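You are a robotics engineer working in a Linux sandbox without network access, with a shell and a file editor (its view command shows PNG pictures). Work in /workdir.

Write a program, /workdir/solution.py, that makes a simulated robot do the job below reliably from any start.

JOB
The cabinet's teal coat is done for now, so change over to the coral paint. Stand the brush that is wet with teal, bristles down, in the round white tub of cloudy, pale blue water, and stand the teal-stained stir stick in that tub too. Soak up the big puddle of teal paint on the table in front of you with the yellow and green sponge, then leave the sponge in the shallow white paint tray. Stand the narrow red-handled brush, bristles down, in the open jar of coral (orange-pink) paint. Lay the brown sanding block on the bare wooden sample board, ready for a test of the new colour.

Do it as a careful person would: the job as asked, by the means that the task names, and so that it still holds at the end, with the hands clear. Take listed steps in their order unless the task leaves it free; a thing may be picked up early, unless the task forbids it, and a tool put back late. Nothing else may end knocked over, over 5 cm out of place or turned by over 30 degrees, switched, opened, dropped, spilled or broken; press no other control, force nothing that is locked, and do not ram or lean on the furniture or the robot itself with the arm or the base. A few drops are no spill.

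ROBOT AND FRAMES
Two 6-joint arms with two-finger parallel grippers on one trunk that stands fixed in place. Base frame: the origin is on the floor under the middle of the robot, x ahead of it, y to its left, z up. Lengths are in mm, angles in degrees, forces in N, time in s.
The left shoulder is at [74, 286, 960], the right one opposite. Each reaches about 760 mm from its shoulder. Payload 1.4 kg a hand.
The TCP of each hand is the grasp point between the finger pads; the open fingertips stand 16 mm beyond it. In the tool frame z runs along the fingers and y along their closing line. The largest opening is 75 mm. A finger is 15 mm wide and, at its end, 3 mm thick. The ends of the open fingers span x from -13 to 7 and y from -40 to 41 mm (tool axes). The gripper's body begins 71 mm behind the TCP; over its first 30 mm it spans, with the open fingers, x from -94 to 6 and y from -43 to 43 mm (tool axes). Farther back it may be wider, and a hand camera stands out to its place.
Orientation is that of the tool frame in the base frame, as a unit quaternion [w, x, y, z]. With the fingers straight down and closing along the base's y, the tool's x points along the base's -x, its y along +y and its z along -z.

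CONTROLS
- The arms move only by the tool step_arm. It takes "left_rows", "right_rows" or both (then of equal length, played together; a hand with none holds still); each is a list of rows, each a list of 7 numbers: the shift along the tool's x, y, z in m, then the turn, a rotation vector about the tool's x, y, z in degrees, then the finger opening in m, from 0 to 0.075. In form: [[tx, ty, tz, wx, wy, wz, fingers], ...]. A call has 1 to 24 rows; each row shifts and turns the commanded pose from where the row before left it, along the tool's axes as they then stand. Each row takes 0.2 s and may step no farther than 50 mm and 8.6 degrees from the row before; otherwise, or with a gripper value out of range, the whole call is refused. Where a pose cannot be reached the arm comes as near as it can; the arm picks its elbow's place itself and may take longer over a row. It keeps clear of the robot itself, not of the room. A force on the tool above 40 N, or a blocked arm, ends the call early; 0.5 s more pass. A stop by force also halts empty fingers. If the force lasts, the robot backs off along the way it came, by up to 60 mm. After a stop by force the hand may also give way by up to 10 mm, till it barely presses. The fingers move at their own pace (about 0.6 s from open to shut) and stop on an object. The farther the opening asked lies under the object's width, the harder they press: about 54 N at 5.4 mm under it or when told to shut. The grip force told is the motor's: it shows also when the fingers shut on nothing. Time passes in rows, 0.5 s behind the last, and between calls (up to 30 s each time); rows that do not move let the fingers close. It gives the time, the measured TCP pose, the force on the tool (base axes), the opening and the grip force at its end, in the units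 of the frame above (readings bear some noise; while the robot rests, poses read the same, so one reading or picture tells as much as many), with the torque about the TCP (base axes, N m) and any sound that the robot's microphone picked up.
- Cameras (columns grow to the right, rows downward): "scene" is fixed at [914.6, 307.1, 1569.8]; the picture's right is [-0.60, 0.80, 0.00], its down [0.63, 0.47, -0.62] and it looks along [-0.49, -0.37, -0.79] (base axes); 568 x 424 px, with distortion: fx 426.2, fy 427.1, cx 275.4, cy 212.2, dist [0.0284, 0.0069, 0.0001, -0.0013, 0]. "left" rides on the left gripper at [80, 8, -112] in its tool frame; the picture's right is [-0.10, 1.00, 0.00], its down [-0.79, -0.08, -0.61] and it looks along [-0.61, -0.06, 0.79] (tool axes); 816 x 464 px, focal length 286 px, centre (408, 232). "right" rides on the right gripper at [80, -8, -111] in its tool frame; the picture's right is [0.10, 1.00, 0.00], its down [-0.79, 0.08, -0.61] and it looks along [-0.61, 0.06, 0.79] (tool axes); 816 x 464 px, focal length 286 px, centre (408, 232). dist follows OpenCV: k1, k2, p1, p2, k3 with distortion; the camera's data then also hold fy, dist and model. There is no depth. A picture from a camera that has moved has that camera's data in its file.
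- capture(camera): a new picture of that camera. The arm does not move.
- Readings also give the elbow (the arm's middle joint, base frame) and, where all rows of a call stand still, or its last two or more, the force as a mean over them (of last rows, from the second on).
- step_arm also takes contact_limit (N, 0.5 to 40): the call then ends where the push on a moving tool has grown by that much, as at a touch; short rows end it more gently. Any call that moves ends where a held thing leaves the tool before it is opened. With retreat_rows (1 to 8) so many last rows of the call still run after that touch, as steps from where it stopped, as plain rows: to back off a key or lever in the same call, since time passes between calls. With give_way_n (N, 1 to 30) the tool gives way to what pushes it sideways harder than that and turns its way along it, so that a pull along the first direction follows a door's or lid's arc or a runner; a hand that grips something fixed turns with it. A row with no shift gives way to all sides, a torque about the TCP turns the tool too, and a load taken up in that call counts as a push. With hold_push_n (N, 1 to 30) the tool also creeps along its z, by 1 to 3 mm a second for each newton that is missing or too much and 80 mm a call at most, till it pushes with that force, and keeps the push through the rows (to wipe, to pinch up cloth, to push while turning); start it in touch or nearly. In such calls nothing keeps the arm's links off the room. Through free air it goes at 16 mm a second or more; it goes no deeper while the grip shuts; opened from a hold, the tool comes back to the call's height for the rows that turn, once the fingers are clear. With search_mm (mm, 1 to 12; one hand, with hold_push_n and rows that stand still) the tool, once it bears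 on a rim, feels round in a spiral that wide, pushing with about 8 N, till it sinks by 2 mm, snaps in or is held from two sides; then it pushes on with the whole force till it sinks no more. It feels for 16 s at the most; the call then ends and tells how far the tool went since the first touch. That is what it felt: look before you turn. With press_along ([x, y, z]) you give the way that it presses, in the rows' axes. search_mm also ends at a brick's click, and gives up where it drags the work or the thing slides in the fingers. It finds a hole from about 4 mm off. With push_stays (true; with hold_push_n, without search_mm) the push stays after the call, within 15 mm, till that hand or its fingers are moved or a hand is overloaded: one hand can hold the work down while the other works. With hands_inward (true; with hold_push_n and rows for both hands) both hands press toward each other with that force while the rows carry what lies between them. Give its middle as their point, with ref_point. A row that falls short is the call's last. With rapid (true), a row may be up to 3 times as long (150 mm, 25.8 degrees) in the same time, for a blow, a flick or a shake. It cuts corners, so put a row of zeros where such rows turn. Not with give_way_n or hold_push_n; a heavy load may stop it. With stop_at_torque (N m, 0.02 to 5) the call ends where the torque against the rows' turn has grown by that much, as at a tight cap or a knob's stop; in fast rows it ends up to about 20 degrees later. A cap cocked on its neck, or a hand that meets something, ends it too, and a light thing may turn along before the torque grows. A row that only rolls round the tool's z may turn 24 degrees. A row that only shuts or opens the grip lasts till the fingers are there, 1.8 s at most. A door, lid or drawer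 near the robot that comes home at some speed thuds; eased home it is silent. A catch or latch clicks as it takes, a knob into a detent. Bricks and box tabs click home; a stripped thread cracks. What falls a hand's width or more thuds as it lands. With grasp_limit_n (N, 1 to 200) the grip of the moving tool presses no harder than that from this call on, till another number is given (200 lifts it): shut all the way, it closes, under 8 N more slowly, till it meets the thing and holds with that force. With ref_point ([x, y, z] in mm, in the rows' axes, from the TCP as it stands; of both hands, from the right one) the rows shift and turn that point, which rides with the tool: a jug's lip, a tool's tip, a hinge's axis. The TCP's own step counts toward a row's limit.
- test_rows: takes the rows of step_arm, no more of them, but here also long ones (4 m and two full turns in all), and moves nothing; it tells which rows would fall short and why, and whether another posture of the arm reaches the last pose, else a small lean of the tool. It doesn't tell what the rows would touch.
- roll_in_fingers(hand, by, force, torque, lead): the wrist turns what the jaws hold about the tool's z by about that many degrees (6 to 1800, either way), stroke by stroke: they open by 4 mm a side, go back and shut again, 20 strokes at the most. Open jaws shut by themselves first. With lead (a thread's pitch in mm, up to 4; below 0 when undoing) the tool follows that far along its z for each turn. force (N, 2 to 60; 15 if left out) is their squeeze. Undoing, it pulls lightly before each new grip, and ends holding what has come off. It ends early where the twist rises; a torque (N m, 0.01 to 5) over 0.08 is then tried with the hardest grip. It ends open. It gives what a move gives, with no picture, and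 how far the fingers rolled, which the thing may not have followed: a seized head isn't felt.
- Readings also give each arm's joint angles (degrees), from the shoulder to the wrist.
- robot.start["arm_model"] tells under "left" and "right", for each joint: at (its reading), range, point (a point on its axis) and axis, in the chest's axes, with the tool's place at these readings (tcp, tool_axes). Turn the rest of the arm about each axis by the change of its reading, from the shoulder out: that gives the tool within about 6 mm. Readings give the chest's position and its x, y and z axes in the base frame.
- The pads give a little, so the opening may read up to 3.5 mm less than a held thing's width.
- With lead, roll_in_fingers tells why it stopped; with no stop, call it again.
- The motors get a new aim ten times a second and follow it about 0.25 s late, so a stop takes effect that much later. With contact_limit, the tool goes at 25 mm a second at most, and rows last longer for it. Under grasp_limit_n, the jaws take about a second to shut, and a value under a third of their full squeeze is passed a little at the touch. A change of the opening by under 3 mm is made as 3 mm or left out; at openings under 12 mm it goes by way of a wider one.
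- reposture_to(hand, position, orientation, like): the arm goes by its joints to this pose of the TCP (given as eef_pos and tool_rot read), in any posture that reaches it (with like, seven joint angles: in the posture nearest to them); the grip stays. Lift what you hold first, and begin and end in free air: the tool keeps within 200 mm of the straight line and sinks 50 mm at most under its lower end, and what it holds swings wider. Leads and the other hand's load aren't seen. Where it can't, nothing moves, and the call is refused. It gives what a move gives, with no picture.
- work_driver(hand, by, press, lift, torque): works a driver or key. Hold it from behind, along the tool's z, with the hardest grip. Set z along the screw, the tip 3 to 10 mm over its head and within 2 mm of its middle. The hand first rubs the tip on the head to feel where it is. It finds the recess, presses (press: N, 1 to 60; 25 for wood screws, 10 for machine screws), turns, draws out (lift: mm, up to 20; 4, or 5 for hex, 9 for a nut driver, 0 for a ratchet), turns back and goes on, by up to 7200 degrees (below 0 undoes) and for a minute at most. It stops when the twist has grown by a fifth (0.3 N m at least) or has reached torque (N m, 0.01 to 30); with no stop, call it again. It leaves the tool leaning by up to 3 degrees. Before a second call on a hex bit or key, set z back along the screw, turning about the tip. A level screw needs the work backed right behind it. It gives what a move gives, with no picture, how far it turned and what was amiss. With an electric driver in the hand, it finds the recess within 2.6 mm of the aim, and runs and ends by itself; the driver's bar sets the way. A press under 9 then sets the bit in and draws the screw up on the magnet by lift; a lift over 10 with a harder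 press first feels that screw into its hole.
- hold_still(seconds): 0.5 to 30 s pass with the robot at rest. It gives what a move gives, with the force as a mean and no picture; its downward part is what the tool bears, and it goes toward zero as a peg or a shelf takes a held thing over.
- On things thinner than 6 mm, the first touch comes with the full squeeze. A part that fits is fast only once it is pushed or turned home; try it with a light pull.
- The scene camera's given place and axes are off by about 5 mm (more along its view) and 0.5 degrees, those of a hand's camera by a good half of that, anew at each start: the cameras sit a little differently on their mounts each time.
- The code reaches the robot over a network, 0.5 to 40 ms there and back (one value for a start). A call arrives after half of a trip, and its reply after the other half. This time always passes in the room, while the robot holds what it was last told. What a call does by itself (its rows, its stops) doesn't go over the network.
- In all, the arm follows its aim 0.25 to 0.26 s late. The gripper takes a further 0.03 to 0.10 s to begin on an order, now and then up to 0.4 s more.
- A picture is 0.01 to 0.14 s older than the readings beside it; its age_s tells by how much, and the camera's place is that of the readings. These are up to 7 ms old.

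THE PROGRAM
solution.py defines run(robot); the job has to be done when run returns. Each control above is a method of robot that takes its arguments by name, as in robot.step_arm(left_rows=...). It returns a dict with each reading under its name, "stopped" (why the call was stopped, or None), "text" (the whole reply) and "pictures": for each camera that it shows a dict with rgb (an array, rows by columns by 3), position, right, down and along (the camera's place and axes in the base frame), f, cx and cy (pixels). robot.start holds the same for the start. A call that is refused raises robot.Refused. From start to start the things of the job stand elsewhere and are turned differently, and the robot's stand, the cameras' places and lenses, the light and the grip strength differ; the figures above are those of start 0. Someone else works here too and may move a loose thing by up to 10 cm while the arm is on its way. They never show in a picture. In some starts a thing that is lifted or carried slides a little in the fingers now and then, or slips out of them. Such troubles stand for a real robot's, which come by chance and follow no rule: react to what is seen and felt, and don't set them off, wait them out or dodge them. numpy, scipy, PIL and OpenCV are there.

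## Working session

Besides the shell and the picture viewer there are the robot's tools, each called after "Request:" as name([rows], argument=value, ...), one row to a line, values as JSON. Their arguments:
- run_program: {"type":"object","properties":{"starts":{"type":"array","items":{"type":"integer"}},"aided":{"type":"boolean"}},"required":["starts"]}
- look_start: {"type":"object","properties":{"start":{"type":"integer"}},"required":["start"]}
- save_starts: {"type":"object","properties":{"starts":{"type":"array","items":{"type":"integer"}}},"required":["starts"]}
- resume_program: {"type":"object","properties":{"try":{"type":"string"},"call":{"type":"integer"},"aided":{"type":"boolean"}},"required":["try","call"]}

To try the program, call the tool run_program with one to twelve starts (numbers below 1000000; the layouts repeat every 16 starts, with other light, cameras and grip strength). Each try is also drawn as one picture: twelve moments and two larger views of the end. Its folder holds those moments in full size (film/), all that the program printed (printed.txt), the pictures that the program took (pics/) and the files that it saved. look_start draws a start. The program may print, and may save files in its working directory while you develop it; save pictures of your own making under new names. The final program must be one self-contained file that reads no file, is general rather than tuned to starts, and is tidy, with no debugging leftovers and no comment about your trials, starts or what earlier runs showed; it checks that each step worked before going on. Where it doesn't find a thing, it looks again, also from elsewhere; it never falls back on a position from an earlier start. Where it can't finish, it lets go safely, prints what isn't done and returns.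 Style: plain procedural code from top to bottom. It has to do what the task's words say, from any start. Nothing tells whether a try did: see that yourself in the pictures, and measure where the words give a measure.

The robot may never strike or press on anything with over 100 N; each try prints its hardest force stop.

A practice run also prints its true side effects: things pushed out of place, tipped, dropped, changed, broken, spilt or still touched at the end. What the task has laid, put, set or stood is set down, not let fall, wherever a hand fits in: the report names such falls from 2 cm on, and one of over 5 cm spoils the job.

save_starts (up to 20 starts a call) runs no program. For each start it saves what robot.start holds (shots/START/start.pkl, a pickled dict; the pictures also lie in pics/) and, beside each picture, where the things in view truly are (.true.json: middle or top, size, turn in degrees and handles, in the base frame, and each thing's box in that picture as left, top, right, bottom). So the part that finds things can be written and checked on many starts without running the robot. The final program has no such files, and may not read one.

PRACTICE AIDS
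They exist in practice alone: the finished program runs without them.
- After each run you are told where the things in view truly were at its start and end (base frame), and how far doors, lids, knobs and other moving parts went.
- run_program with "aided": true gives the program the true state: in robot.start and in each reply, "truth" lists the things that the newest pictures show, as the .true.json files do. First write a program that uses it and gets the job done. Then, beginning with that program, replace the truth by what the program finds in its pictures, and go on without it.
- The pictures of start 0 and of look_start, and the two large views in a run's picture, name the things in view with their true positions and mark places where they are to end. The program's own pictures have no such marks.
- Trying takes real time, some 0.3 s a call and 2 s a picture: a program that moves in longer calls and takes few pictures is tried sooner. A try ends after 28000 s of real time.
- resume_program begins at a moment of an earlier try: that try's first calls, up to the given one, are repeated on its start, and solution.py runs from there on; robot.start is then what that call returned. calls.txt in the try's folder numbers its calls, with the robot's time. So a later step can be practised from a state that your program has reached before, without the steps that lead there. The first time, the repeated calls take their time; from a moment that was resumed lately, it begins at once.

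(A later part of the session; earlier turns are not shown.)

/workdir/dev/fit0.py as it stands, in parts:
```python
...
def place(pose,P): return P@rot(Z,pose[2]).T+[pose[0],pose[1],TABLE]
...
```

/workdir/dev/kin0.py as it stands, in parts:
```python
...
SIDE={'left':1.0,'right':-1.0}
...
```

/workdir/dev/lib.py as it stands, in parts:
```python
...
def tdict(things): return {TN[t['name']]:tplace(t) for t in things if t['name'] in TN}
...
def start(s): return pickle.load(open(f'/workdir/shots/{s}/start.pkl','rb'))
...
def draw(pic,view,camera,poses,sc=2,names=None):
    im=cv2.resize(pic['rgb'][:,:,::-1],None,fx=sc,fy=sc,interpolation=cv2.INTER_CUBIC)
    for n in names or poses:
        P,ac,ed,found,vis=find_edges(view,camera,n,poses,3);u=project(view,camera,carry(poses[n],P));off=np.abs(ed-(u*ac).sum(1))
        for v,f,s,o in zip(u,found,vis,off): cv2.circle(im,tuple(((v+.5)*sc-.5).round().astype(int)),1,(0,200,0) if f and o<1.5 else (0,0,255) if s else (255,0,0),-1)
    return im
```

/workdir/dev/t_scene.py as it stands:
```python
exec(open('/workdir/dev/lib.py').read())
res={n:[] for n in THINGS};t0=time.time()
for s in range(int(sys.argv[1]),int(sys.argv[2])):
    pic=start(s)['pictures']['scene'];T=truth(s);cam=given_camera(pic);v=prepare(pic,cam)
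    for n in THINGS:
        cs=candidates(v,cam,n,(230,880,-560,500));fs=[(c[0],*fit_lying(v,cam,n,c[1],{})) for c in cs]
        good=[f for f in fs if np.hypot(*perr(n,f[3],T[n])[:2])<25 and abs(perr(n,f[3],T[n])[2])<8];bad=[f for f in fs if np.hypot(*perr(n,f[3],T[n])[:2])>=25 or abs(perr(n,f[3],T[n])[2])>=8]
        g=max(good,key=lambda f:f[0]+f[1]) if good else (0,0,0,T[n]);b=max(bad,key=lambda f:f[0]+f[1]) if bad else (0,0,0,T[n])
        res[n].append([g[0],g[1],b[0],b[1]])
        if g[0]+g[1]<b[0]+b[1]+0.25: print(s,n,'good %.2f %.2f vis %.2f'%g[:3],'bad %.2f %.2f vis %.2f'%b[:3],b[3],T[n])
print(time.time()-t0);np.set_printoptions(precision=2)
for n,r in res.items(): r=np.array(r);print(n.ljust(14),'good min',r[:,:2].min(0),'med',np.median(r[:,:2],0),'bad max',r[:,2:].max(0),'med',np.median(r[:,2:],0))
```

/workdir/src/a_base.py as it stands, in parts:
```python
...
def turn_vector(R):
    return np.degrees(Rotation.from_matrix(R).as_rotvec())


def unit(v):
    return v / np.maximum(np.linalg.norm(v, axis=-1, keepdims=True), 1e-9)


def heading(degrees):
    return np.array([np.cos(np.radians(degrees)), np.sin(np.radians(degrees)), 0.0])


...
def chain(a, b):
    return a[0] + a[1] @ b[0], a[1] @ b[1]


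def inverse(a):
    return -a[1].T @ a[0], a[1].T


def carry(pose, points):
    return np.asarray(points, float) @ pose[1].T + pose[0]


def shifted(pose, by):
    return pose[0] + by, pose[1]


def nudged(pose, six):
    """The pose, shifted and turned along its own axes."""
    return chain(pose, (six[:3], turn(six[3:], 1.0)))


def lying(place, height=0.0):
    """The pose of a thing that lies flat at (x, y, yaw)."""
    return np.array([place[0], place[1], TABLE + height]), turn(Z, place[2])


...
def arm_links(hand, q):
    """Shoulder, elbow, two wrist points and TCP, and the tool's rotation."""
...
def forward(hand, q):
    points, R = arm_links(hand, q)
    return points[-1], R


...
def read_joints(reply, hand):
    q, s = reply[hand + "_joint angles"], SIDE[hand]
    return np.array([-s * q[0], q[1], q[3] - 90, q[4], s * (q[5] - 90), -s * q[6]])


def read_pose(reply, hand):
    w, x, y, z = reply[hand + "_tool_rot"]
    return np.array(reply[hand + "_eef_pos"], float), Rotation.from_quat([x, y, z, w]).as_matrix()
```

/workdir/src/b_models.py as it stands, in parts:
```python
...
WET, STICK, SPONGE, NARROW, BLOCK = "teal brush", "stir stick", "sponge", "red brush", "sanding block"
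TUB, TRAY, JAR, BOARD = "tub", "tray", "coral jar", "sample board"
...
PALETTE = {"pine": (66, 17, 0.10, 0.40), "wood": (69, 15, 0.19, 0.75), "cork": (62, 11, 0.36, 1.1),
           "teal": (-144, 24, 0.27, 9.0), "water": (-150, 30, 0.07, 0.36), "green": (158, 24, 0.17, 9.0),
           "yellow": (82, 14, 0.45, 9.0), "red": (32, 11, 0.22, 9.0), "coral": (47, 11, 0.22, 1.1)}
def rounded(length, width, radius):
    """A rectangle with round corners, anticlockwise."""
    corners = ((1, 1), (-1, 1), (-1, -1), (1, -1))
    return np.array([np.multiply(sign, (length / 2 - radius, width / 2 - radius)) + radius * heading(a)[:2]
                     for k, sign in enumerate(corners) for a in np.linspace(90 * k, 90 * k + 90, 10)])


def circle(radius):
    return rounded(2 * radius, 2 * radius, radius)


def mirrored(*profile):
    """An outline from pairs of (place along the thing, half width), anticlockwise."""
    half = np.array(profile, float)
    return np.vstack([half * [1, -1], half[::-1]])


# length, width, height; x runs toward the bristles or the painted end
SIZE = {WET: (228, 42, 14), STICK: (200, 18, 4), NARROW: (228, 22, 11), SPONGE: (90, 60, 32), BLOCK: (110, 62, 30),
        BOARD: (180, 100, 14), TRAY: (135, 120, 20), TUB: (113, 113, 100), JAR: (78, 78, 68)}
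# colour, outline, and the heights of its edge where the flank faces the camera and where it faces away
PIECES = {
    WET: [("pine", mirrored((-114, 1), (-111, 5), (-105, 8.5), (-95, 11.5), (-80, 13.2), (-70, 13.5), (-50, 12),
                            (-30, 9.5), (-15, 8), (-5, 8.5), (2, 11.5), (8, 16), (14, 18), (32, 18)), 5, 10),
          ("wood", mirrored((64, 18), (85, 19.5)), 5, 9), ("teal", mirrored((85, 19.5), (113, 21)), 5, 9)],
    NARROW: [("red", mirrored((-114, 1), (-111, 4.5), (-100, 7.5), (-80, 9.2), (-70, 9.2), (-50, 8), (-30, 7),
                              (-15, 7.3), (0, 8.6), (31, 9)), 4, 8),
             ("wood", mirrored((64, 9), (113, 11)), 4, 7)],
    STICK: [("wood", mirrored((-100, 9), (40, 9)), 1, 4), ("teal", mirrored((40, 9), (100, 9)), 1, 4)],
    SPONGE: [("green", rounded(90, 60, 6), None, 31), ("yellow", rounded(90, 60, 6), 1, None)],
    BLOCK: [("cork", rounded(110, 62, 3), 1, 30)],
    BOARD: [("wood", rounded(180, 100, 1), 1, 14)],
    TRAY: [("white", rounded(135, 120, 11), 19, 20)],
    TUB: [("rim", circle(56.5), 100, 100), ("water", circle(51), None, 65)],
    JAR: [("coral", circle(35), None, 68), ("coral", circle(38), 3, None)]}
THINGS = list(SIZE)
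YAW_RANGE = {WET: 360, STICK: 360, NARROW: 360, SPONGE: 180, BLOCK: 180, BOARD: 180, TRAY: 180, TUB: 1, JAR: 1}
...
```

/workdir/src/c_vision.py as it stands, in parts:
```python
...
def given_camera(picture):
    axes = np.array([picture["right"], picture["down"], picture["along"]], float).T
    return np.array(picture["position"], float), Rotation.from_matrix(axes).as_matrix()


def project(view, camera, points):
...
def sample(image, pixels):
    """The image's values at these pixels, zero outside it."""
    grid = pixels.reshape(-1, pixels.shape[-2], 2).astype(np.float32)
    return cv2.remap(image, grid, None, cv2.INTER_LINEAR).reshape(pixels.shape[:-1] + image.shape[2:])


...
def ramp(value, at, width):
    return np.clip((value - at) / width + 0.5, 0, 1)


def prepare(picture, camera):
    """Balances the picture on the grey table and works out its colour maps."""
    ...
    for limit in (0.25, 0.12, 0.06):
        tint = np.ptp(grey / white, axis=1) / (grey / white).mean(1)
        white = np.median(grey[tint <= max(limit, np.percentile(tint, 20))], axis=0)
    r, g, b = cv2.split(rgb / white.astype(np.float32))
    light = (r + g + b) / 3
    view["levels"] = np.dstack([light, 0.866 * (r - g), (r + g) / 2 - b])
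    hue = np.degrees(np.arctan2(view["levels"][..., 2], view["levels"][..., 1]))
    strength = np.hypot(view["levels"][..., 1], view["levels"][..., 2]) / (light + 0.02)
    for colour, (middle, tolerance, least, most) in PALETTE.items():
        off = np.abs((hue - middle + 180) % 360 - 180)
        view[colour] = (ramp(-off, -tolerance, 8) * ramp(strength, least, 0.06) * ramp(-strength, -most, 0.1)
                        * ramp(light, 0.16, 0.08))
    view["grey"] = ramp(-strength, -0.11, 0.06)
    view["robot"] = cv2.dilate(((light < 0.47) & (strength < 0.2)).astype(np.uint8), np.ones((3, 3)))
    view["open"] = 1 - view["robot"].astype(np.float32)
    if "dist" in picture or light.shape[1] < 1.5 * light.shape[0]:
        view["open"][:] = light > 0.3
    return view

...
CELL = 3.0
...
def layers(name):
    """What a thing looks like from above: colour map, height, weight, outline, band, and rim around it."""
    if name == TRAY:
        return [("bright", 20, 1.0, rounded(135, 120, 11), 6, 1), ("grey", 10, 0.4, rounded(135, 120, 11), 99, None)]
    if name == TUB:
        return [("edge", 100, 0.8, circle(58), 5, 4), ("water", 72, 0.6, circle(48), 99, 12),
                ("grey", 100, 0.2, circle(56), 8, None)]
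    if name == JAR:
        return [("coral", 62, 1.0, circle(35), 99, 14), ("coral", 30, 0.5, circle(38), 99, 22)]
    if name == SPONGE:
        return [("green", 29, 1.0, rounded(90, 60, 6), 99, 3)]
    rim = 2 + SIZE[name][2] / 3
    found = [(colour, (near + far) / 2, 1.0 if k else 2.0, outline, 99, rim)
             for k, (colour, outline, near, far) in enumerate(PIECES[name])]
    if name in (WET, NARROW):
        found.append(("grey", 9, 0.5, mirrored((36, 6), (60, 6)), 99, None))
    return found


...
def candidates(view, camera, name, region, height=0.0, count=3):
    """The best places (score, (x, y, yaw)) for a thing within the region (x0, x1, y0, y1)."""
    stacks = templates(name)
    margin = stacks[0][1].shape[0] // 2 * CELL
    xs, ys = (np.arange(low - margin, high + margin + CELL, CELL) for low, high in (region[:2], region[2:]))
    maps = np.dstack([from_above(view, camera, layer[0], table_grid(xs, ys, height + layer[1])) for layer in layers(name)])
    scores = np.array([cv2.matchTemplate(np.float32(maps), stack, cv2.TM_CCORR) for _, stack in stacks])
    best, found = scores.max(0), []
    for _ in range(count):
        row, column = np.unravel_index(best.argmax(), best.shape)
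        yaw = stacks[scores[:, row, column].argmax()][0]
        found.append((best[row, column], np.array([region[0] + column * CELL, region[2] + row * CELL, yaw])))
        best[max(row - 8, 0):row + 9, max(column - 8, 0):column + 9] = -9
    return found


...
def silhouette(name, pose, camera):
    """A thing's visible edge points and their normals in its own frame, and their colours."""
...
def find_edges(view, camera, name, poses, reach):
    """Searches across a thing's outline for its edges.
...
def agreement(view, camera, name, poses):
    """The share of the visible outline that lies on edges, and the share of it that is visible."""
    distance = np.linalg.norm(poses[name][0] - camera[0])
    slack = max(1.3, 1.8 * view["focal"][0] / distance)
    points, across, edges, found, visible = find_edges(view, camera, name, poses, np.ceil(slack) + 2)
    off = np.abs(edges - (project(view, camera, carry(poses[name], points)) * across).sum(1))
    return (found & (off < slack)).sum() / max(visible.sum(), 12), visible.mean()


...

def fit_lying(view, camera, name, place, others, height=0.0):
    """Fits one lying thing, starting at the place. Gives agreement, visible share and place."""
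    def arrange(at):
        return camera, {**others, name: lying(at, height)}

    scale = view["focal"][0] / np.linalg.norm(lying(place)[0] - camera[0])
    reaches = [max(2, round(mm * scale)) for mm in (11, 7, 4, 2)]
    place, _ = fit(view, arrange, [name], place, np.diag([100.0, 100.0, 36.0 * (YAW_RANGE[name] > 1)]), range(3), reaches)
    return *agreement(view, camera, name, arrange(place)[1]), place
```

```bash
cd /workdir; cat > src/d_world.py <<'E'
# ---------------------------------------------------------------- the running estimate

PARTS = {"scene": [8, 8, 8, 0.5, 0.5, 0.5]}
for _hand in SIDE:
    PARTS[_hand, "offsets"] = [1.0, 2.0, 1.5, 2.5, 2.0, 2.5]
    PARTS[_hand, "play"] = [0.15, 0.2, 0.25, 0.3, 0.3, 0.3]
    PARTS[_hand, "sag"] = [0.7, 0.7, 0.7]
    PARTS[_hand, "mount"] = [0.8, 0.8, 0.8, 0.35, 0.35, 0.35]
PARTS.update({name: [12, 12, 8 * (YAW_RANGE[name] > 1)] for name in THINGS})
_ends = np.cumsum([len(deviations) for deviations in PARTS.values()])
SLOT = {part: np.arange(end - len(PARTS[part]), end) for part, end in zip(PARTS, _ends)}
# the outline of one wide open finger in the tool frame, as the hand's camera sees it
FINGER = np.array([[-30, 37.5, -22], [-14.5, 37.5, 0.5], [-7.5, 37.5, 9], [-1, 37.5, 13], [3.5, 37.8, 13],
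                   [3.6, 40.3, 16], [4, 42.2, 11], [4, 43.2, 5.5], [4, 45.7, -7], [4, 51, -21], [4, 57, -35]])


def new_world(robot):
    world = {"robot": robot, "reply": robot.start, "mean": np.zeros(_ends[-1]),
             "spread": np.diag(np.concatenate(list(PARTS.values())) ** 2.0),
             "lying": {}, "random": np.random.default_rng(1), "mount": {}, "puddle": None,
             "aim": {hand: read_pose(robot.start, hand) for hand in SIDE}, "grip": {hand: 75.0 for hand in SIDE},
             "held": {}, "standing": {}}
    for hand in SIDE:
        mount = chain(inverse(read_pose(robot.start, hand)), given_camera(robot.start["pictures"][hand]))
        world["mount"][hand] = mount_from_fingers(robot.start["pictures"][hand], mount)
    return world


def mount_from_fingers(picture, mount):
    """The camera's pose on the hand, shifted until the open fingers appear where they should."""
    view = prepare(picture, given_camera(picture))
    points, normals = [], []
    for side in (1, -1):
        line = np.vstack([np.linspace(a, b, int(np.linalg.norm(b - a) / 2) + 2) for a, b in zip(FINGER, FINGER[1:])])
        line = line * [1, side, 1]
        pixels = project(view, mount, line)
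        points.append(line)
        normals.append(unit(np.gradient(pixels, axis=0)[:, ::-1]) * [side, -side])
    points, normals = np.vstack(points), np.vstack(normals)
    bright = np.minimum(view["levels"][..., 0] + np.hypot(view["levels"][..., 1], view["levels"][..., 2]), 0.7)
    shift = np.zeros(3)
    for step, gap in ((2.0, 3.5), (0.7, 2.0), (0.25, 1.5)):
        trials = shift + step * np.array(list(itertools.product(range(-4, 5), repeat=3)))
        pixels = project(view, mount, points - trials[:, None])
        contrast = (sample(bright, pixels + gap * normals) - sample(bright, pixels - gap * normals)).mean(1)
        shift = trials[(contrast - 0.0004 * (trials**2).sum(1)).argmax()]
    return shifted(mount, shift)


def forget(world, part, value=0.0):
    """Starts the estimate of one part afresh."""
    slot = SLOT[part]
    world["mean"][slot] = value
    world["spread"][slot, :] = 0
    world["spread"][:, slot] = 0
    world["spread"][slot, slot] = np.square(PARTS[part])


def joint_errors(hand, q, state):
    """How far the joints truly are from their readings q."""
    points, _ = arm_links(hand, q)
    out = (points - points[0]) @ heading(q[0])
    levers = [(out[1] + 2 * out[3]) / 1000 - 0.9, (out[3] - out[1]) / 250 - 1.0, (out[4] - out[2]) / 200 - 0.4]
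    return state[SLOT[hand, "offsets"]] + state[SLOT[hand, "play"]] + np.r_[0, state[SLOT[hand, "sag"]] * levers, 0, 0]


def true_tool(world, hand, state=None):
    q = read_joints(world["reply"], hand)
    truly = forward(hand, q + joint_errors(hand, q, world["mean"] if state is None else state))
    return chain(truly, chain(inverse(forward(hand, q)), read_pose(world["reply"], hand)))


def camera_pose(world, source, state):
    if source == "scene":
        return nudged(world["scene"], state[SLOT["scene"]])
    return nudged(chain(true_tool(world, source, state), world["mount"][source]), state[SLOT[source, "mount"]])


def camera_slots(source):
    return np.concatenate([SLOT[part] for part in PARTS if part == source or part[0] == source])


def pose_of(world, name, state=None):
    return lying((world["mean"] if state is None else state)[SLOT[name]], world["lying"][name])


def all_poses(world, state=None):
    return {name: pose_of(world, name, state) for name in world["lying"]}


def rough_alignment(world, view, source):
    """A state, drawn from the estimate's spread, at which the things' colours fall where they should."""
    mean, slots = world["mean"], camera_slots(source)
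    camera, inner, outer, colours = camera_pose(world, source, mean), [], [], []
    for name, pose in all_poses(world).items():
        points, normals, tints = (a[::2] for a in silhouette(name, pose, camera))
        depth = min(SIZE[name][1] / 3.5, 8)
        inner.append(carry(pose, points - depth * normals))
        outer.append(carry(pose, points + 8 * normals))
        colours.append(tints)
    points, colours = np.array([np.vstack(inner), np.vstack(outer)]), np.concatenate(colours)
    pixels = project(view, camera, points)
    slope = np.array([project(view, camera_pose(world, source, mean + 0.01 * (np.arange(len(mean)) == k)), points)
                      - pixels for k in slots]) / 0.01
    near = (np.abs(pixels - view["centre"]).max(0) < view["centre"] + 40).all(1)
    prior = world["spread"][np.ix_(slots, slots)]
    centre, spread, stiffness = np.zeros(len(slots)), 1.5 * prior, np.linalg.inv(prior)
    for blur in (4.0, 3.0, 2.0, 1.5):
        draws = centre + world["random"].normal(size=(1200, len(slots))) @ np.linalg.cholesky(spread).T
        score = -0.15 * ((draws @ stiffness) * draws).sum(1)
        for colour in sorted(set(colours[near]) & set(PALETTE)):
            pick = near & (colours == colour)
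            values = sample(cv2.GaussianBlur(view[colour], (0, 0), blur),
                            pixels[:, pick] + np.tensordot(draws, slope[:, :, pick], 1))
            score += np.maximum(values[:, 0] - values[:, 1], 0).sum(1)
        best = draws[np.argsort(-score)[:40]]
        centre, spread = best.mean(0), 1.3 * np.cov(best.T) + 0.002 * prior
    return mean + world["spread"][:, slots] @ stiffness @ centre


E
cat > dev/t_cal.py <<'E'
exec(open('/workdir/dev/lib.py').read());exec(open('/workdir/src/d_world.py').read())
class Rb: pass
RES=[];
for s in (1,2,3,7):
    L=pickle.load(open(f'runs/003_start{s}/log.pkl','rb'));T=tdict(L[0]['truth']);rb=Rb();rb.start=start(s);w=new_world(rb)
    print(s,[w['mount'][h][0] for h in SIDE])
    for n in THINGS:
        w['lying'][n]=0;forget(w,n,T[n]);sl=SLOT[n];w['spread'][sl,sl]=[.3,.3,.3*(YAW_RANGE[n]>1)]
    for i,e in enumerate(L[:-1]):
        src=e['cam'];w['reply']=e['read'];w['scene']=given_camera(L[0]['pic']);t0=time.time()
        if src!='scene': forget(w,(src,'play'))
        cam0=camera_pose(w,src,w['mean']);v=prepare(e['pic'],cam0);tool0=None if src=='scene' else true_tool(w,src)
        st=rough_alignment(w,v,src);arr=lambda x:(camera_pose(w,src,x),all_poses(w,x))
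        w['mean'],w['spread']=fit(v,arr,THINGS,w['mean'],w['spread'],np.r_[camera_slots(src),np.concatenate([SLOT[n] for n in THINGS])],(6,4,3,2,2),st)
        cam,poses=arr(w['mean']);ag={n:agreement(v,cam,n,poses) for n in THINGS}
        txt=' '.join('%s %.2f'%(n[:3]+n[-2:],a[0]) for n,a in ag.items() if a[1]>.3)
        if src=='scene': print(i,w['mean'][:6],txt)
        elif s==1:
            t1=true_tool(w,src);print(i,src,'jump',t1[0]-tool0[0],turn_vector(t1[1]@tool0[1].T),txt,'%.1fs'%(time.time()-t0))
        for n in THINGS:
            P,ac,ed,found,vis=find_edges(v,cam,n,poses,5);_,N,col=silhouette(n,poses[n],cam);u=project(v,cam,carry(poses[n],P));off=ed-(u*ac).sum(1)
            dn=((project(v,cam,carry(poses[n],P+N))-u)*ac).sum(1);dz=((project(v,cam,carry(poses[n],P+Z))-u)*ac).sum(1)
            if src!='scene': RES+= [(n,c,p[2],abs(nn[0])>.8,o,a,b,p[0]) for c,p,nn,o,a,b,f in zip(col,P,N,off,dn,dz,found) if f]
        if (s,i) in((1,0),(1,7),(1,13),(1,26)): cv2.imwrite(f'dev/o{i}.png',draw(e['pic'],v,cam,poses))
    for h in SIDE: print(h,w['mean'][SLOT[h,'offsets']],w['mean'][SLOT[h,'sag']],w['mean'][SLOT[h,'mount']])
G={}
for r in RES: G.setdefault((r[0],str(r[1]),float(r[2])),[]).append(r[3:])
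np.set_printoptions(precision=2)
for k,v in sorted(G.items()):
    v=np.array(v,float);A=np.c_[v[:,2]*v[:,0],v[:,2]*(1-v[:,0]),v[:,3]];x=np.zeros(3)
    for it in range(10): wt=1/(1+(v[:,1]-A@x)**2);x=np.linalg.solve((A.T*wt)@A+np.eye(3),(A.T*wt)@v[:,1])
    print(k,len(v),'ends,sides,z',x,'mad %.2f'%np.median(np.abs(v[:,1]-A@x)))
E
export OMP_NUM_THREADS=1; python3 dev/t_cal.py
```

```text
1 [array([  75.2,    5.8, -108.1]), array([  81.3,   -6. , -113.2])]
0 [ 2.5  2.4 -6.4 -0.2 -0.  -0.1] teash 0.90 stick 0.81 redsh 0.99 spoge 0.91 sanck 0.84 samrd 0.96 traay 0.35 tubub 0.79 corar 0.81
1 right jump [ 2.9 -9.7 -5.8] [-1.9  2.3 -1.4] teash 0.79 stick 0.86 redsh 0.75 spoge 1.00 sanck 0.05 samrd 0.94 traay 0.59 tubub 0.73 corar 0.94 0.4s
2 right jump [2.2 0.1 1.6] [ 0.1 -0.3 -0.1] teash 0.75 stick 0.79 redsh 0.68 spoge 0.98 sanck 0.02 traay 0.66 tubub 0.72 corar 0.95 0.4s
3 right jump [1.6 4.4 2.5] [-0.5 -0.2  0.2] teash 0.76 stick 0.82 spoge 0.78 sanck 0.21 samrd 0.96 traay 0.58 tubub 0.45 corar 1.00 0.4s
4 right jump [-0.6  6.3 -1.3] [0.5 0.4 0.2] teash 0.78 stick 0.82 spoge 0.83 samrd 0.86 traay 0.51 tubub 0.73 corar 0.81 0.4s
5 right jump [-0.6 -0.2 -2.4] [ 0.2  0.5 -0. ] teash 0.78 stick 0.85 redsh 0.80 spoge 0.69 samrd 0.55 traay 0.30 tubub 0.88 0.4s
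6 right jump [-0.6  0.1  1.9] [-0.1 -0.1  0.3] teash 0.77 stick 0.83 redsh 0.89 spoge 0.77 sanck 0.13 samrd 0.97 traay 0.52 corar 0.93 0.4s
7 right jump [-3.9 -2.1 -0.6] [-0.4  1.1  0.3] stick 0.80 spoge 0.45 samrd 0.98 traay 0.63 tubub 0.52 0.4s
8 right jump [6.3 2.8 5.5] [ 0.4 -1.3  0.1] stick 0.85 spoge 0.81 samrd 0.85 traay 0.29 tubub 0.66 corar 0.68 0.4s
9 right jump [-0.4  2.9 -0. ] [0.6 0.2 0. ] stick 0.88 spoge 0.77 samrd 0.90 traay 0.32 tubub 0.53 corar 0.81 0.4s
10 right jump [-4.8  2.3 -7.7] [0.5 1.6 0.1] traay 0.66 tubub 0.42 0.3s
11 right jump [-2.6  5.7 -2.5] [0.7 1.2 0.4] teash 0.69 stick 0.84 spoge 0.46 samrd 0.79 traay 0.55 tubub 0.41 0.4s
12 right jump [2.8 3.4 4.6] [ 0.5 -1.   0.2] traay 0.52 tubub 0.61 0.3s
13 right jump [ 1.  -0.7  6.4] [ 0.2 -0.5 -0.1] sanck 0.84 samrd 1.00 tubub 0.57 0.4s
14 right jump [ 3.8 -4.   6.1] [-0.3 -0.5 -0.3] spoge 0.22 traay 0.81 tubub 0.66 0.4s
15 right jump [ 0.8 -0.2  2.8] [ 0.2 -0.2 -0.3] sanck 0.85 samrd 0.92 traay 0.56 tubub 0.76 corar 0.83 0.4s
16 left jump [2.7 2.  4.5] [-2.3 -2.5  1.3] redsh 1.00 sanck 0.21 samrd 1.00 traay 0.69 tubub 0.65 corar 0.49 0.5s
17 left jump [-1.  -0.2  2.5] [ 0.  -0.1  0.1] redsh 0.93 sanck 0.63 0.5s
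18 left jump [-1.7 -2.4 -2.7] [-0.4  0.   0.3] redsh 0.98 spoge 0.97 sanck 0.19 samrd 0.89 traay 0.69 tubub 0.79 corar 0.49 0.5s
19 left jump [-0.7 -1.5 -4.6] [ 0.7  0.5 -0.2] teash 0.60 stick 0.82 spoge 0.83 sanck 0.59 samrd 1.00 traay 0.79 tubub 0.79 corar 0.47 0.6s
20 left jump [-0.2  0.7 -1.2] [ 0.3 -0.   0.2] teash 0.76 stick 0.74 redsh 0.89 spoge 0.68 sanck 0.65 samrd 0.98 tubub 0.62 corar 0.58 0.6s
21 left jump [-1.  -0.6 -2.9] [0.1 0.5 0.1] teash 1.00 stick 0.75 spoge 0.81 sanck 0.80 samrd 0.91 traay 0.64 tubub 0.74 corar 0.46 0.6s
22 left jump [-1.2 -3.4 -1.5] [-0.2  0.2 -0.4] samrd 1.00 tubub 0.67 0.5s
23 left jump [-1.7 -3.2 -4.6] [-0.7  0.3 -0.1] redsh 0.64 sanck 0.34 samrd 0.96 corar 0.14 0.6s
24 left jump [-0.9 -2.8 -0.3] [ 0.1 -0.  -0.6] spoge 0.27 samrd 1.00 traay 0.87 tubub 0.38 0.5s
25 left jump [-2.5 -4.2 -3.2] [-0.5  0.5 -0.2] teash 0.64 stick 0.80 spoge 0.64 sanck 0.67 samrd 0.86 tubub 0.84 corar 0.31 0.6s
26 left jump [-1.9 -1.8 -1.7] [ 0.   0.4 -0.1] stick 0.74 redsh 0.81 spoge 0.42 sanck 0.50 samrd 0.84 traay 0.57 tubub 0.96 corar 0.27 0.6s
27 left jump [-1.9 -3.4 -1.6] [-0.5  0.4 -0.3] teash 0.66 stick 0.81 spoge 1.00 sanck 0.65 samrd 0.84 traay 0.59 tubub 0.90 corar 0.32 0.6s
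left [ 0.8 -1.9  2.2 -2.4 -2.2 -1.2] [1.5 0.1 0. ] [ 0.2 -0.  -1.3 -0.2  0.  -0.1]
right [-0.2  2.6 -2.7  3.8 -1.   1.1] [ 0.  -0.2  0.4] [-0.7 -0.9  4.   0.2 -0.2  0.2]
2 [array([  82.6,    9.4, -114.3]), array([  80.3,   -9.3, -116.3])]
0 [-0.5  2.6  2.4 -0.3  0.1 -0.1] teash 0.87 stick 0.76 redsh 0.98 spoge 0.98 sanck 0.73 samrd 0.84 traay 0.28 tubub 0.87 corar 1.00
left [ 0.7  1.1 -1.5  3.  -1.1  2.1] [ 0.1 -0.4  0.1] [-0.4 -0.4  1.4 -0.3 -0.2  0.1]
right [-0.5  0.   0.3 -0.4  1.1 -0.8] [0.3 0.2 0.3] [-0.2 -0.3  1.1  0.1 -0.1 -0. ]
3 [array([  75.7,    8.2, -108.4]), array([  80.8,   -4.4, -114.3])]
0 [-2.6 -3.1  3.3 -0.1  0.1  0.3] teash 0.89 stick 0.76 redsh 0.98 spoge 0.66 sanck 0.85 samrd 1.00 traay 0.13 tubub 0.85 corar 0.95
left [-0.7 -0.7  0.7 -0.7  1.8  0.3] [ 0.8 -0.1  0.2] [-0.4  0.3 -0.1  0.  -0.2  0. ]
right [-0.5 -0.2  0.7 -1.   1.4 -2. ] [0.5 0.  0.1] [-0.5  0.   0.4  0.  -0.   0.2]
7 [array([  79. ,    9.4, -108.9]), array([  74. ,   -8.3, -108.1])]
0 [-3.   0.9 -6.8  0.1 -0.2 -0.2] teash 0.94 stick 0.87 redsh 0.99 spoge 0.88 sanck 0.73 samrd 1.00 traay 0.68 tubub 0.84 corar 0.94
left [ 0.3  0.8 -1.4  1.5 -0.7  1.5] [ 0.5  0.  -0.2] [-0.3 -0.5  0.6  0.1  0.1  0.2]
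right [ 1.1 -0.8  1.4 -2.3 -1.5 -3.8] [0.8 0.1 0.4] [ 0.3 -0.4 -0.4 -0.4 -0.2 -0.4]
('coral jar', 'coral', 3.0) 908 ends,sides,z [-0.29 -0.37 -1.21] mad 0.29
('coral jar', 'coral', 68.0) 1281 ends,sides,z [ 2.51  2.66 -0.93] mad 0.62
('red brush', 'red', 4.0) 993 ends,sides,z [ 0.   -0.22  0.1 ] mad 0.24
('red brush', 'red', 8.0) 1663 ends,sides,z [-0.14 -0.25 -0.14] mad 0.35
('red brush', 'wood', 4.0) 338 ends,sides,z [1.07 0.37 0.87] mad 0.42
('red brush', 'wood', 7.0) 636 ends,sides,z [-0.13  0.53  1.47] mad 0.43
('sample board', 'wood', 1.0) 2767 ends,sides,z [-0.02  0.05  0.77] mad 0.29
('sample board', 'wood', 14.0) 4706 ends,sides,z [-0.1  -0.07 -0.22] mad 0.21
('sanding block', 'cork', 1.0) 1132 ends,sides,z [-0.39 -0.04  1.53] mad 0.57
('sanding block', 'cork', 30.0) 2164 ends,sides,z [-0.41 -0.02 -3.03] mad 0.70
('sponge', 'green', 31.0) 1521 ends,sides,z [ 1.26  1.26 -0.85] mad 0.46
('sponge', 'yellow', 1.0) 1339 ends,sides,z [0.68 1.16 0.67] mad 0.31
('stir stick', 'teal', 1.0) 714 ends,sides,z [ 0.38 -0.29  0.79] mad 0.24
('stir stick', 'teal', 4.0) 1000 ends,sides,z [-0.73 -0.21 -0.58] mad 0.29
('stir stick', 'wood', 1.0) 1265 ends,sides,z [-1.05 -0.29  0.09] mad 0.26
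('stir stick', 'wood', 4.0) 1591 ends,sides,z [-0.2   0.15 -0.94] mad 0.38
('teal brush', 'pine', 5.0) 1122 ends,sides,z [ 0.35 -0.51 -1.14] mad 0.48
('teal brush', 'pine', 10.0) 1492 ends,sides,z [ 0.22 -0.46  0.31] mad 0.44
('teal brush', 'teal', 5.0) 100 ends,sides,z [0.6  0.08 1.18] mad 0.51
('teal brush', 'teal', 9.0) 790 ends,sides,z [-1.94 -0.89  1.77] mad 0.77
('teal brush', 'wood', 5.0) 57 ends,sides,z [0.   0.63 0.98] mad 0.47
('teal brush', 'wood', 9.0) 734 ends,sides,z [-0.98 -0.7   2.63] mad 0.51
('tray', 'white', 19.0) 2413 ends,sides,z [ 2.61  0.74 -1.46] mad 0.65
('tray', 'white', 20.0) 3907 ends,sides,z [ 1.74  1.08 -0.19] mad 0.54
('tub', 'rim', 100.0) 4930 ends,sides,z [ 0.31  0.4  -0.15] mad 0.70
('tub', 'water', 65.0) 995 ends,sides,z [-0.5  -0.63  1.02] mad 0.37
```

```bash
cd /workdir; python3 -c "
import cv2,numpy as np
a=[cv2.imread(f'dev/o{i}.png') for i in (7,26,0)]
cv2.imwrite('dev/v.png',np.vstack([a[0][:700],a[1][:600],np.pad(a[2][300:800,200:1000],((0,0),(0,832),(0,0)))]))"
```

```text
(no output)
```

View /workdir/dev/v.png

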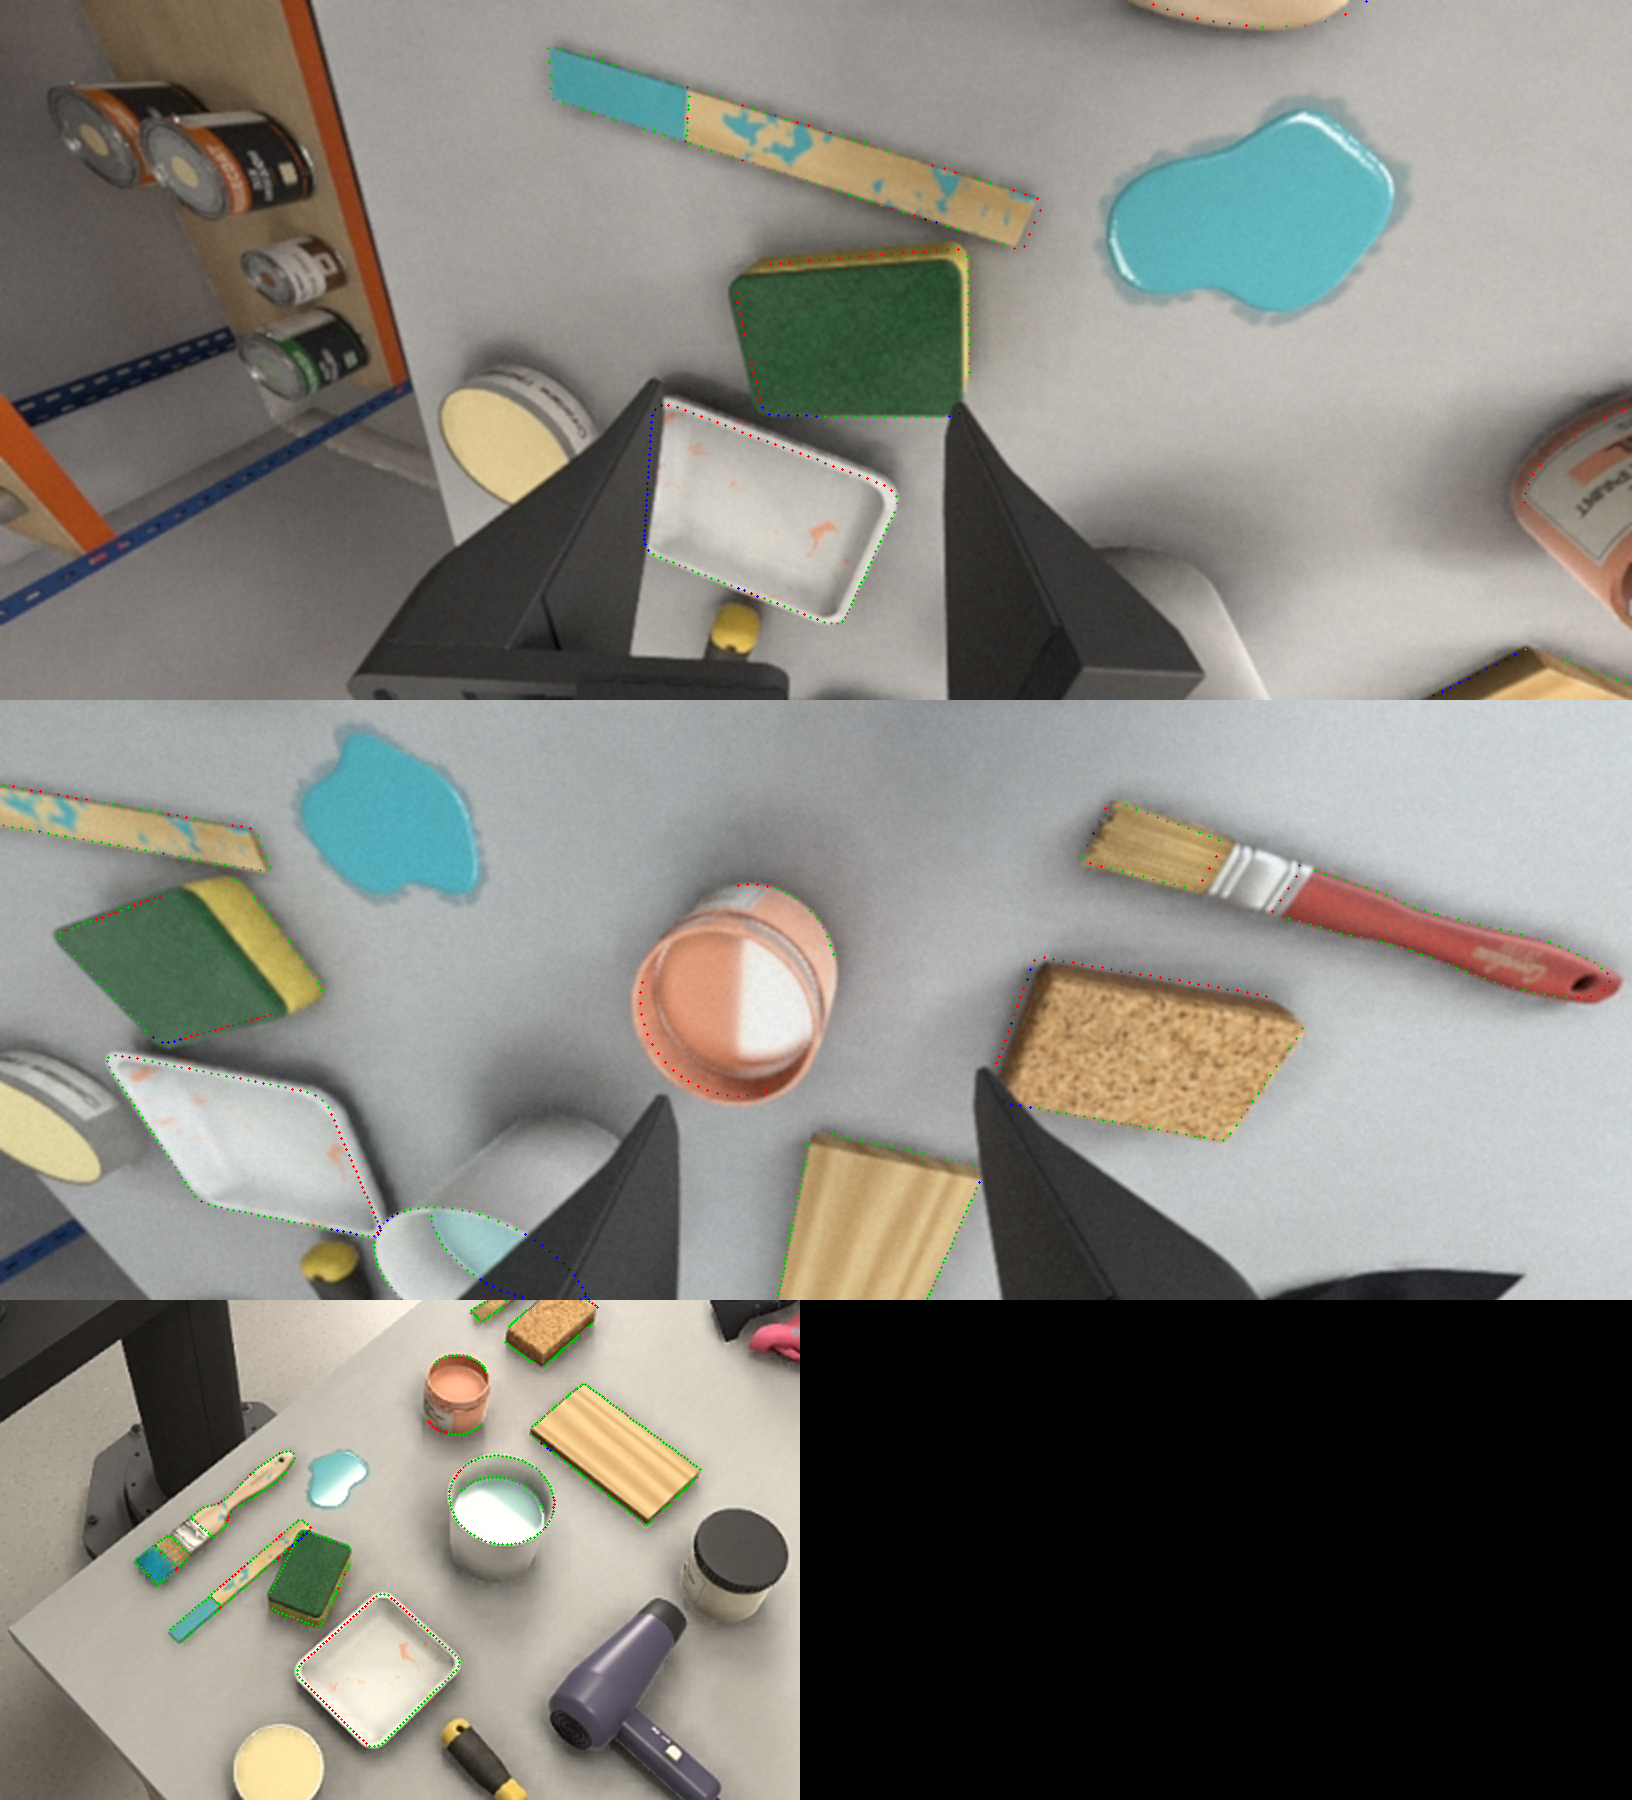

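```bash
cd /workdir; python3 - <<'E'
import re
s=open('src/b_models.py').read()
s=s.replace('("green", rounded(90, 60, 6), None, 31), ("yellow", rounded(90, 60, 6), 1, None)','("green", rounded(94, 64, 7), None, 30), ("yellow", rounded(94, 64, 7), 2, None)')
s=s.replace('("cork", rounded(110, 62, 3), 1, 30)','("cork", rounded(109, 61, 4), 3, 27)')
s=s.replace('("white", rounded(135, 120, 11), 19, 20)','("white", rounded(143, 126, 13), 17, 19)')
s=s.replace('("coral", circle(35), None, 68), ("coral", circle(38), 3, None)','("coral", circle(37.5), None, 67), ("coral", circle(38), 2, None)')
s=s.replace('rounded(180, 100, 1), 1, 14','rounded(180, 100, 1), 1.5, 14')
open('src/b_models.py','w').write(s)
E
export OMP_NUM_THREADS=1; python3 dev/t_cal.py | grep -v '^[0-9]* \(left\|right\) jump'
```

```text
1 [array([  75.2,    5.8, -108.1]), array([  81.3,   -6. , -113.2])]
0 [  5.7   1.7 -10.8  -0.2  -0.2  -0.1] teash 0.90 stick 0.80 redsh 0.99 spoge 1.00 sanck 1.00 samrd 0.95 traay 0.98 tubub 0.92 corar 0.76
left [ 0.8 -2.2  3.3 -3.3 -2.3 -1.1] [ 1.4  0.2 -0.1] [ 0.4 -0.2 -1.6 -0.3 -0.  -0.3]
right [ 0.   2.2 -2.6  4.  -1.3  1.4] [-0.2 -0.2  0.6] [-0.3 -1.1  3.8  0.2 -0.1  0.1]
2 [array([  82.6,    9.4, -114.3]), array([  80.3,   -9.3, -116.3])]
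0 [ 0.5  1.2 -0.3 -0.3  0.1 -0.1] teash 0.89 stick 0.75 redsh 0.98 spoge 0.99 sanck 0.99 samrd 0.84 traay 1.00 tubub 0.90 corar 1.00
left [ 0.7  1.2 -1.6  3.  -1.2  2.3] [ 0.  -0.3 -0.1] [-0.1 -0.1  1.6 -0.2 -0.1  0. ]
right [-0.3 -0.2  0.5 -0.3  0.7 -0.6] [0.1 0.2 0.3] [ 0.2 -0.4  0.4  0.1  0.  -0.1]
3 [array([  75.7,    8.2, -108.4]), array([  80.8,   -4.4, -114.3])]
0 [-0.1 -4.6  1.1 -0.2 -0.   0.3] teash 0.92 stick 0.78 redsh 0.98 spoge 0.69 sanck 1.00 samrd 0.99 traay 0.96 tubub 0.89 corar 0.95
left [-0.7 -0.7  0.8 -0.7  1.8  0.3] [ 0.8 -0.1  0.1] [-0.2  0.3 -0.1  0.  -0.2 -0.1]
right [-0.2 -0.8  1.2 -1.2  0.9 -1.7] [0.4 0.2 0.1] [-0.2  0.1 -0.6 -0.   0.1  0.2]
7 [array([  79. ,    9.4, -108.9]), array([  74. ,   -8.3, -108.1])]
0 [-1.5 -1.6 -7.8  0.  -0.3 -0.2] teash 0.92 stick 0.88 redsh 0.99 spoge 0.87 sanck 0.99 samrd 1.00 traay 1.00 tubub 0.89 corar 0.95
left [ 0.3  0.6 -0.9  1.2 -0.7  1.6] [ 0.3  0.1 -0.1] [-0.1 -0.2  0.6  0.1  0.1  0.2]
right [ 1.3 -1.4  1.8 -2.3 -2.2 -3.7] [ 1.  -0.   0.1] [ 0.2 -1.1  0.1 -0.3  0.1 -0.1]
('coral jar', 'coral', 2.0) 926 ends,sides,z [-0.02 -0.05 -0.2 ] mad 0.21
('coral jar', 'coral', 67.0) 1345 ends,sides,z [-0.04  0.    0.22] mad 0.37
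('red brush', 'red', 4.0) 1005 ends,sides,z [ 0.   -0.25  0.02] mad 0.26
('red brush', 'red', 8.0) 1652 ends,sides,z [-0.41 -0.26 -0.24] mad 0.32
('red brush', 'wood', 4.0) 339 ends,sides,z [0.76 0.44 0.9 ] mad 0.35
('red brush', 'wood', 7.0) 637 ends,sides,z [0.01 0.53 1.33] mad 0.38
('sample board', 'wood', 1.5) 2777 ends,sides,z [-0.02 -0.21  0.28] mad 0.20
('sample board', 'wood', 14.0) 4706 ends,sides,z [-0.16 -0.16 -0.29] mad 0.21
('sanding block', 'cork', 3.0) 1146 ends,sides,z [-0.23  0.26  0.04] mad 0.24
('sanding block', 'cork', 27.0) 2125 ends,sides,z [-0.2  -0.06  0.32] mad 0.25
('sponge', 'green', 30.0) 1610 ends,sides,z [ 0.06  0.09 -0.37] mad 0.32
('sponge', 'yellow', 2.0) 1344 ends,sides,z [-0.05 -0.05  0.04] mad 0.28
('stir stick', 'teal', 1.0) 719 ends,sides,z [ 0.3  -0.28  0.76] mad 0.21
('stir stick', 'teal', 4.0) 1011 ends,sides,z [-0.59 -0.09 -0.68] mad 0.30
('stir stick', 'wood', 1.0) 1269 ends,sides,z [-0.71 -0.2   0.05] mad 0.23
('stir stick', 'wood', 4.0) 1584 ends,sides,z [-0.2   0.13 -0.96] mad 0.36
('teal brush', 'pine', 5.0) 1115 ends,sides,z [ 0.81 -0.43 -1.03] mad 0.45
('teal brush', 'pine', 10.0) 1494 ends,sides,z [ 0.05 -0.45  0.29] mad 0.43
('teal brush', 'teal', 5.0) 96 ends,sides,z [0.01 0.21 1.3 ] mad 0.52
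('teal brush', 'teal', 9.0) 789 ends,sides,z [-1.93 -1.    1.87] mad 0.73
('teal brush', 'wood', 5.0) 55 ends,sides,z [0.   0.49 0.6 ] mad 0.54
('teal brush', 'wood', 9.0) 735 ends,sides,z [-0.88 -0.74  2.63] mad 0.50
('tray', 'white', 17.0) 1408 ends,sides,z [-0.35 -0.17  0.22] mad 0.53
('tray', 'white', 19.0) 4050 ends,sides,z [-0.55 -0.22  0.29] mad 0.25
('tub', 'rim', 100.0) 4940 ends,sides,z [ 0.49  0.66 -0.01] mad 0.61
('tub', 'water', 65.0) 1024 ends,sides,z [0.19 0.08 0.96] mad 0.48
```

```bash
cd /workdir; python3 - <<'E'
s=open('src/b_models.py').read()
s=s.replace('("wood", mirrored((64, 18), (85, 19.5)), 5, 9), ("teal", mirrored((85, 19.5), (113, 21)), 5, 9)','("wood", mirrored((64, 17.5), (85, 19)), 5, 11.5), ("teal", mirrored((85, 19), (112, 20.5)), 6, 11)')
s=s.replace('("wood", mirrored((64, 9), (113, 11)), 4, 7)','("wood", mirrored((64, 9.3), (113, 11.5)), 4.5, 8)')
s=s.replace('(40, 9)), 1, 4), ("teal", mirrored((40, 9), (100, 9)), 1, 4)','(40, 9)), 1, 3.3), ("teal", mirrored((40, 9), (100, 9)), 1.5, 3.3)')
s=s.replace('rounded(143, 126, 13)','rounded(142, 126, 13)').replace('circle(56.5), 100, 100), ("water", circle(51), None, 65)','circle(57), 100, 100), ("water", circle(51), None, 66)')
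s=s.replace('SPONGE: (90, 60, 32)','SPONGE: (92, 62, 32)').replace('TRAY: (135, 120, 20), TUB: (113, 113, 100)','TRAY: (142, 126, 20), TUB: (114, 114, 100)')
open('src/b_models.py','w').write(s)
s=open('src/c_vision.py').read()
s=s.replace('''        off = np.abs((hue - middle + 180) % 360 - 180)
''','''        off = (hue - middle + 180) % 360 - 180
        off = np.maximum(-off, off - 14 * burnt)
''').replace('''    for colour, (middle, tolerance, least, most) in PALETTE.items():''','''    burnt = ramp(rgb[..., 0], 250, 6)
    for colour, (middle, tolerance, least, most) in PALETTE.items():''')
s=s.replace('''[("bright", 20, 1.0, rounded(135, 120, 11), 6, 1), ("grey", 10, 0.4, rounded(135, 120, 11), 99, None)]''','''[("bright", 18, 1.0, PIECES[TRAY][0][1], 6, 1), ("grey", 10, 0.4, PIECES[TRAY][0][1], 99, None)]''')
s=s.replace('("green", 29, 1.0, rounded(90, 60, 6), 99, 3)','("green", 29, 1.0, PIECES[SPONGE][0][1], 99, 3)')
s=s.replace('''    best, found = scores.max(0), []
    for _ in range(count):
        row, column = np.unravel_index(best.argmax(), best.shape)
        yaw = stacks[scores[:, row, column].argmax()][0]
        found.append((best[row, column], np.array([region[0] + column * CELL, region[2] + row * CELL, yaw])))
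        best[max(row - 8, 0):row + 9, max(column - 8, 0):column + 9] = -9
    return found''','''    yaws, span, found = np.array([yaw for yaw, _ in stacks]), YAW_RANGE[name], []
    for _ in range(count):
        k, row, column = np.unravel_index(scores.argmax(), scores.shape)
        found.append((scores.max(), np.array([region[0] + column * CELL, region[2] + row * CELL, yaws[k]])))
        alike = np.abs((yaws - yaws[k] + span / 2) % span - span / 2) < 35
        scores[alike, max(row - 8, 0):row + 9, max(column - 8, 0):column + 9] = -9
    return found''')
s=s.replace('''def fit_lying(view, camera, name, place, others, height=0.0):
    """Fits one lying thing, starting at the place. Gives agreement, visible share and place."""''','''def fit_lying(view, camera, name, place, others, height=0.0):
    """Fits one lying thing, starting at the place. Gives agreement, visible share and place."""''')
s=s.replace("slack = max(1.3, 1.8 * view","slack = max(1.3, (2.8 if name == TUB else 1.8) * view")
open('src/c_vision.py','w').write(s)
s=open('dev/t_scene.py').read()
s=s.replace("(230,880,-560,500))","(230,880,-560,500),count=6 if n==TRAY else 3)").replace("+0.25:","+0.3:")
open('dev/t_scene.py','w').write(s)
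E
export OMP_NUM_THREADS=1; (python3 dev/t_scene.py 0 38 > dev/a.txt &) ; python3 dev/t_scene.py 38 76; sleep 8; cat dev/a.txt
```

```text
40 red brush good 0.64 0.69 vis 1.00 bad 0.57 0.55 vis 1.00 [415.6 319.2  86.8] [410. 246. -93.]
60 tray good 0.72 0.69 vis 0.95 bad 0.57 0.65 vis 0.94 [ 389.2 -408.2    0.1] [ 628. -248.   -2.]
61 stir stick good 0.54 0.62 vis 1.00 bad 0.42 0.50 vis 1.00 [ 389.4 -268.7  259.6] [ 480. -280.  -90.]
62 stir stick good 0.50 0.64 vis 1.00 bad 0.50 0.48 vis 1.00 [ 422.7 -176.9   79. ] [ 501. -328.  -92.]
157.5447039604187
teal brush     good min [0.78 0.83] med [0.87 0.92] bad max [0.48 0.47] med [0.46 0.37]
stir stick     good min [0.48 0.58] med [0.66 0.79] bad max [0.5 0.6] med [0.42 0.5 ]
red brush      good min [0.64 0.69] med [0.92 0.99] bad max [0.75 0.74] med [0.67 0.65]
sponge         good min [0.88 0.61] med [0.92 0.84] bad max [0.62 0.35] med [0.61 0.19]
sanding block  good min [0.89 0.89] med [0.99 1.  ] bad max [0.72 0.72] med [0.67 0.27]
sample board   good min [0.86 0.69] med [0.97 0.98] bad max [0.7  0.74] med [0.66 0.55]
tray           good min [0.72 0.69] med [0.91 0.99] bad max [0.7  0.75] med [0.59 0.59]
tub            good min [0.46 0.79] med [0.63 0.9 ] bad max [0.36 0.45] med [0.28 0.29]
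coral jar      good min [0.43 0.54] med [0.81 0.9 ] bad max [0.69 0.47] med [0.55 0.26]
4 stir stick good 0.50 0.64 vis 1.00 bad 0.41 0.46 vis 1.00 [ 394.8 -119.6   87.8] [ 480. -230.  -90.]
4 coral jar good 0.82 0.62 vis 1.00 bad 0.64 0.54 vis 1.00 [496.4  93.8   0. ] [535.  92.  78.]
29 stir stick good 0.48 0.54 vis 1.00 bad 0.45 0.41 vis 1.00 [ 469.9 -183.6   90. ] [ 480. -280.  -90.]
30 stir stick good 0.54 0.64 vis 1.00 bad 0.37 0.52 vis 0.63 [ 821.9 -501.    -0.5] [ 501. -328.  -92.]
31 stir stick good 0.43 0.60 vis 1.00 bad 0.41 0.32 vis 0.90 [ 570.7 -178.9   85.8] [ 480. -230.  -90.]
36 stir stick good 0.47 0.61 vis 1.00 bad 0.41 0.42 vis 0.98 [ 549.  -248.5  254.2] [ 480. -230.  -90.]
158.2115979194641
teal brush     good min [0.8  0.86] med [0.88 0.92] bad max [0.49 0.44] med [0.46 0.36]
stir stick     good min [0.43 0.54] med [0.66 0.8 ] bad max [0.51 0.63] med [0.43 0.5 ]
red brush      good min [0.73 0.74] med [0.92 0.99] bad max [0.71 0.73] med [0.67 0.65]
sponge         good min [0.84 0.61] med [0.92 0.93] bad max [0.63 0.3 ] med [0.6 0.2]
sanding block  good min [0.84 0.78] med [0.98 1.  ] bad max [0.73 0.82] med [0.67 0.29]
sample board   good min [0.77 0.75] med [0.97 0.99] bad max [0.71 0.68] med [0.67 0.55]
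tray           good min [0.76 0.81] med [0.91 1.  ] bad max [0.72 0.76] med [0.6  0.59]
tub            good min [0.46 0.76] med [0.63 0.92] bad max [0.38 0.44] med [0.28 0.27]
coral jar      good min [0.66 0.53] med [0.79 0.92] bad max [0.67 0.54] med [0.47 0.23]
```

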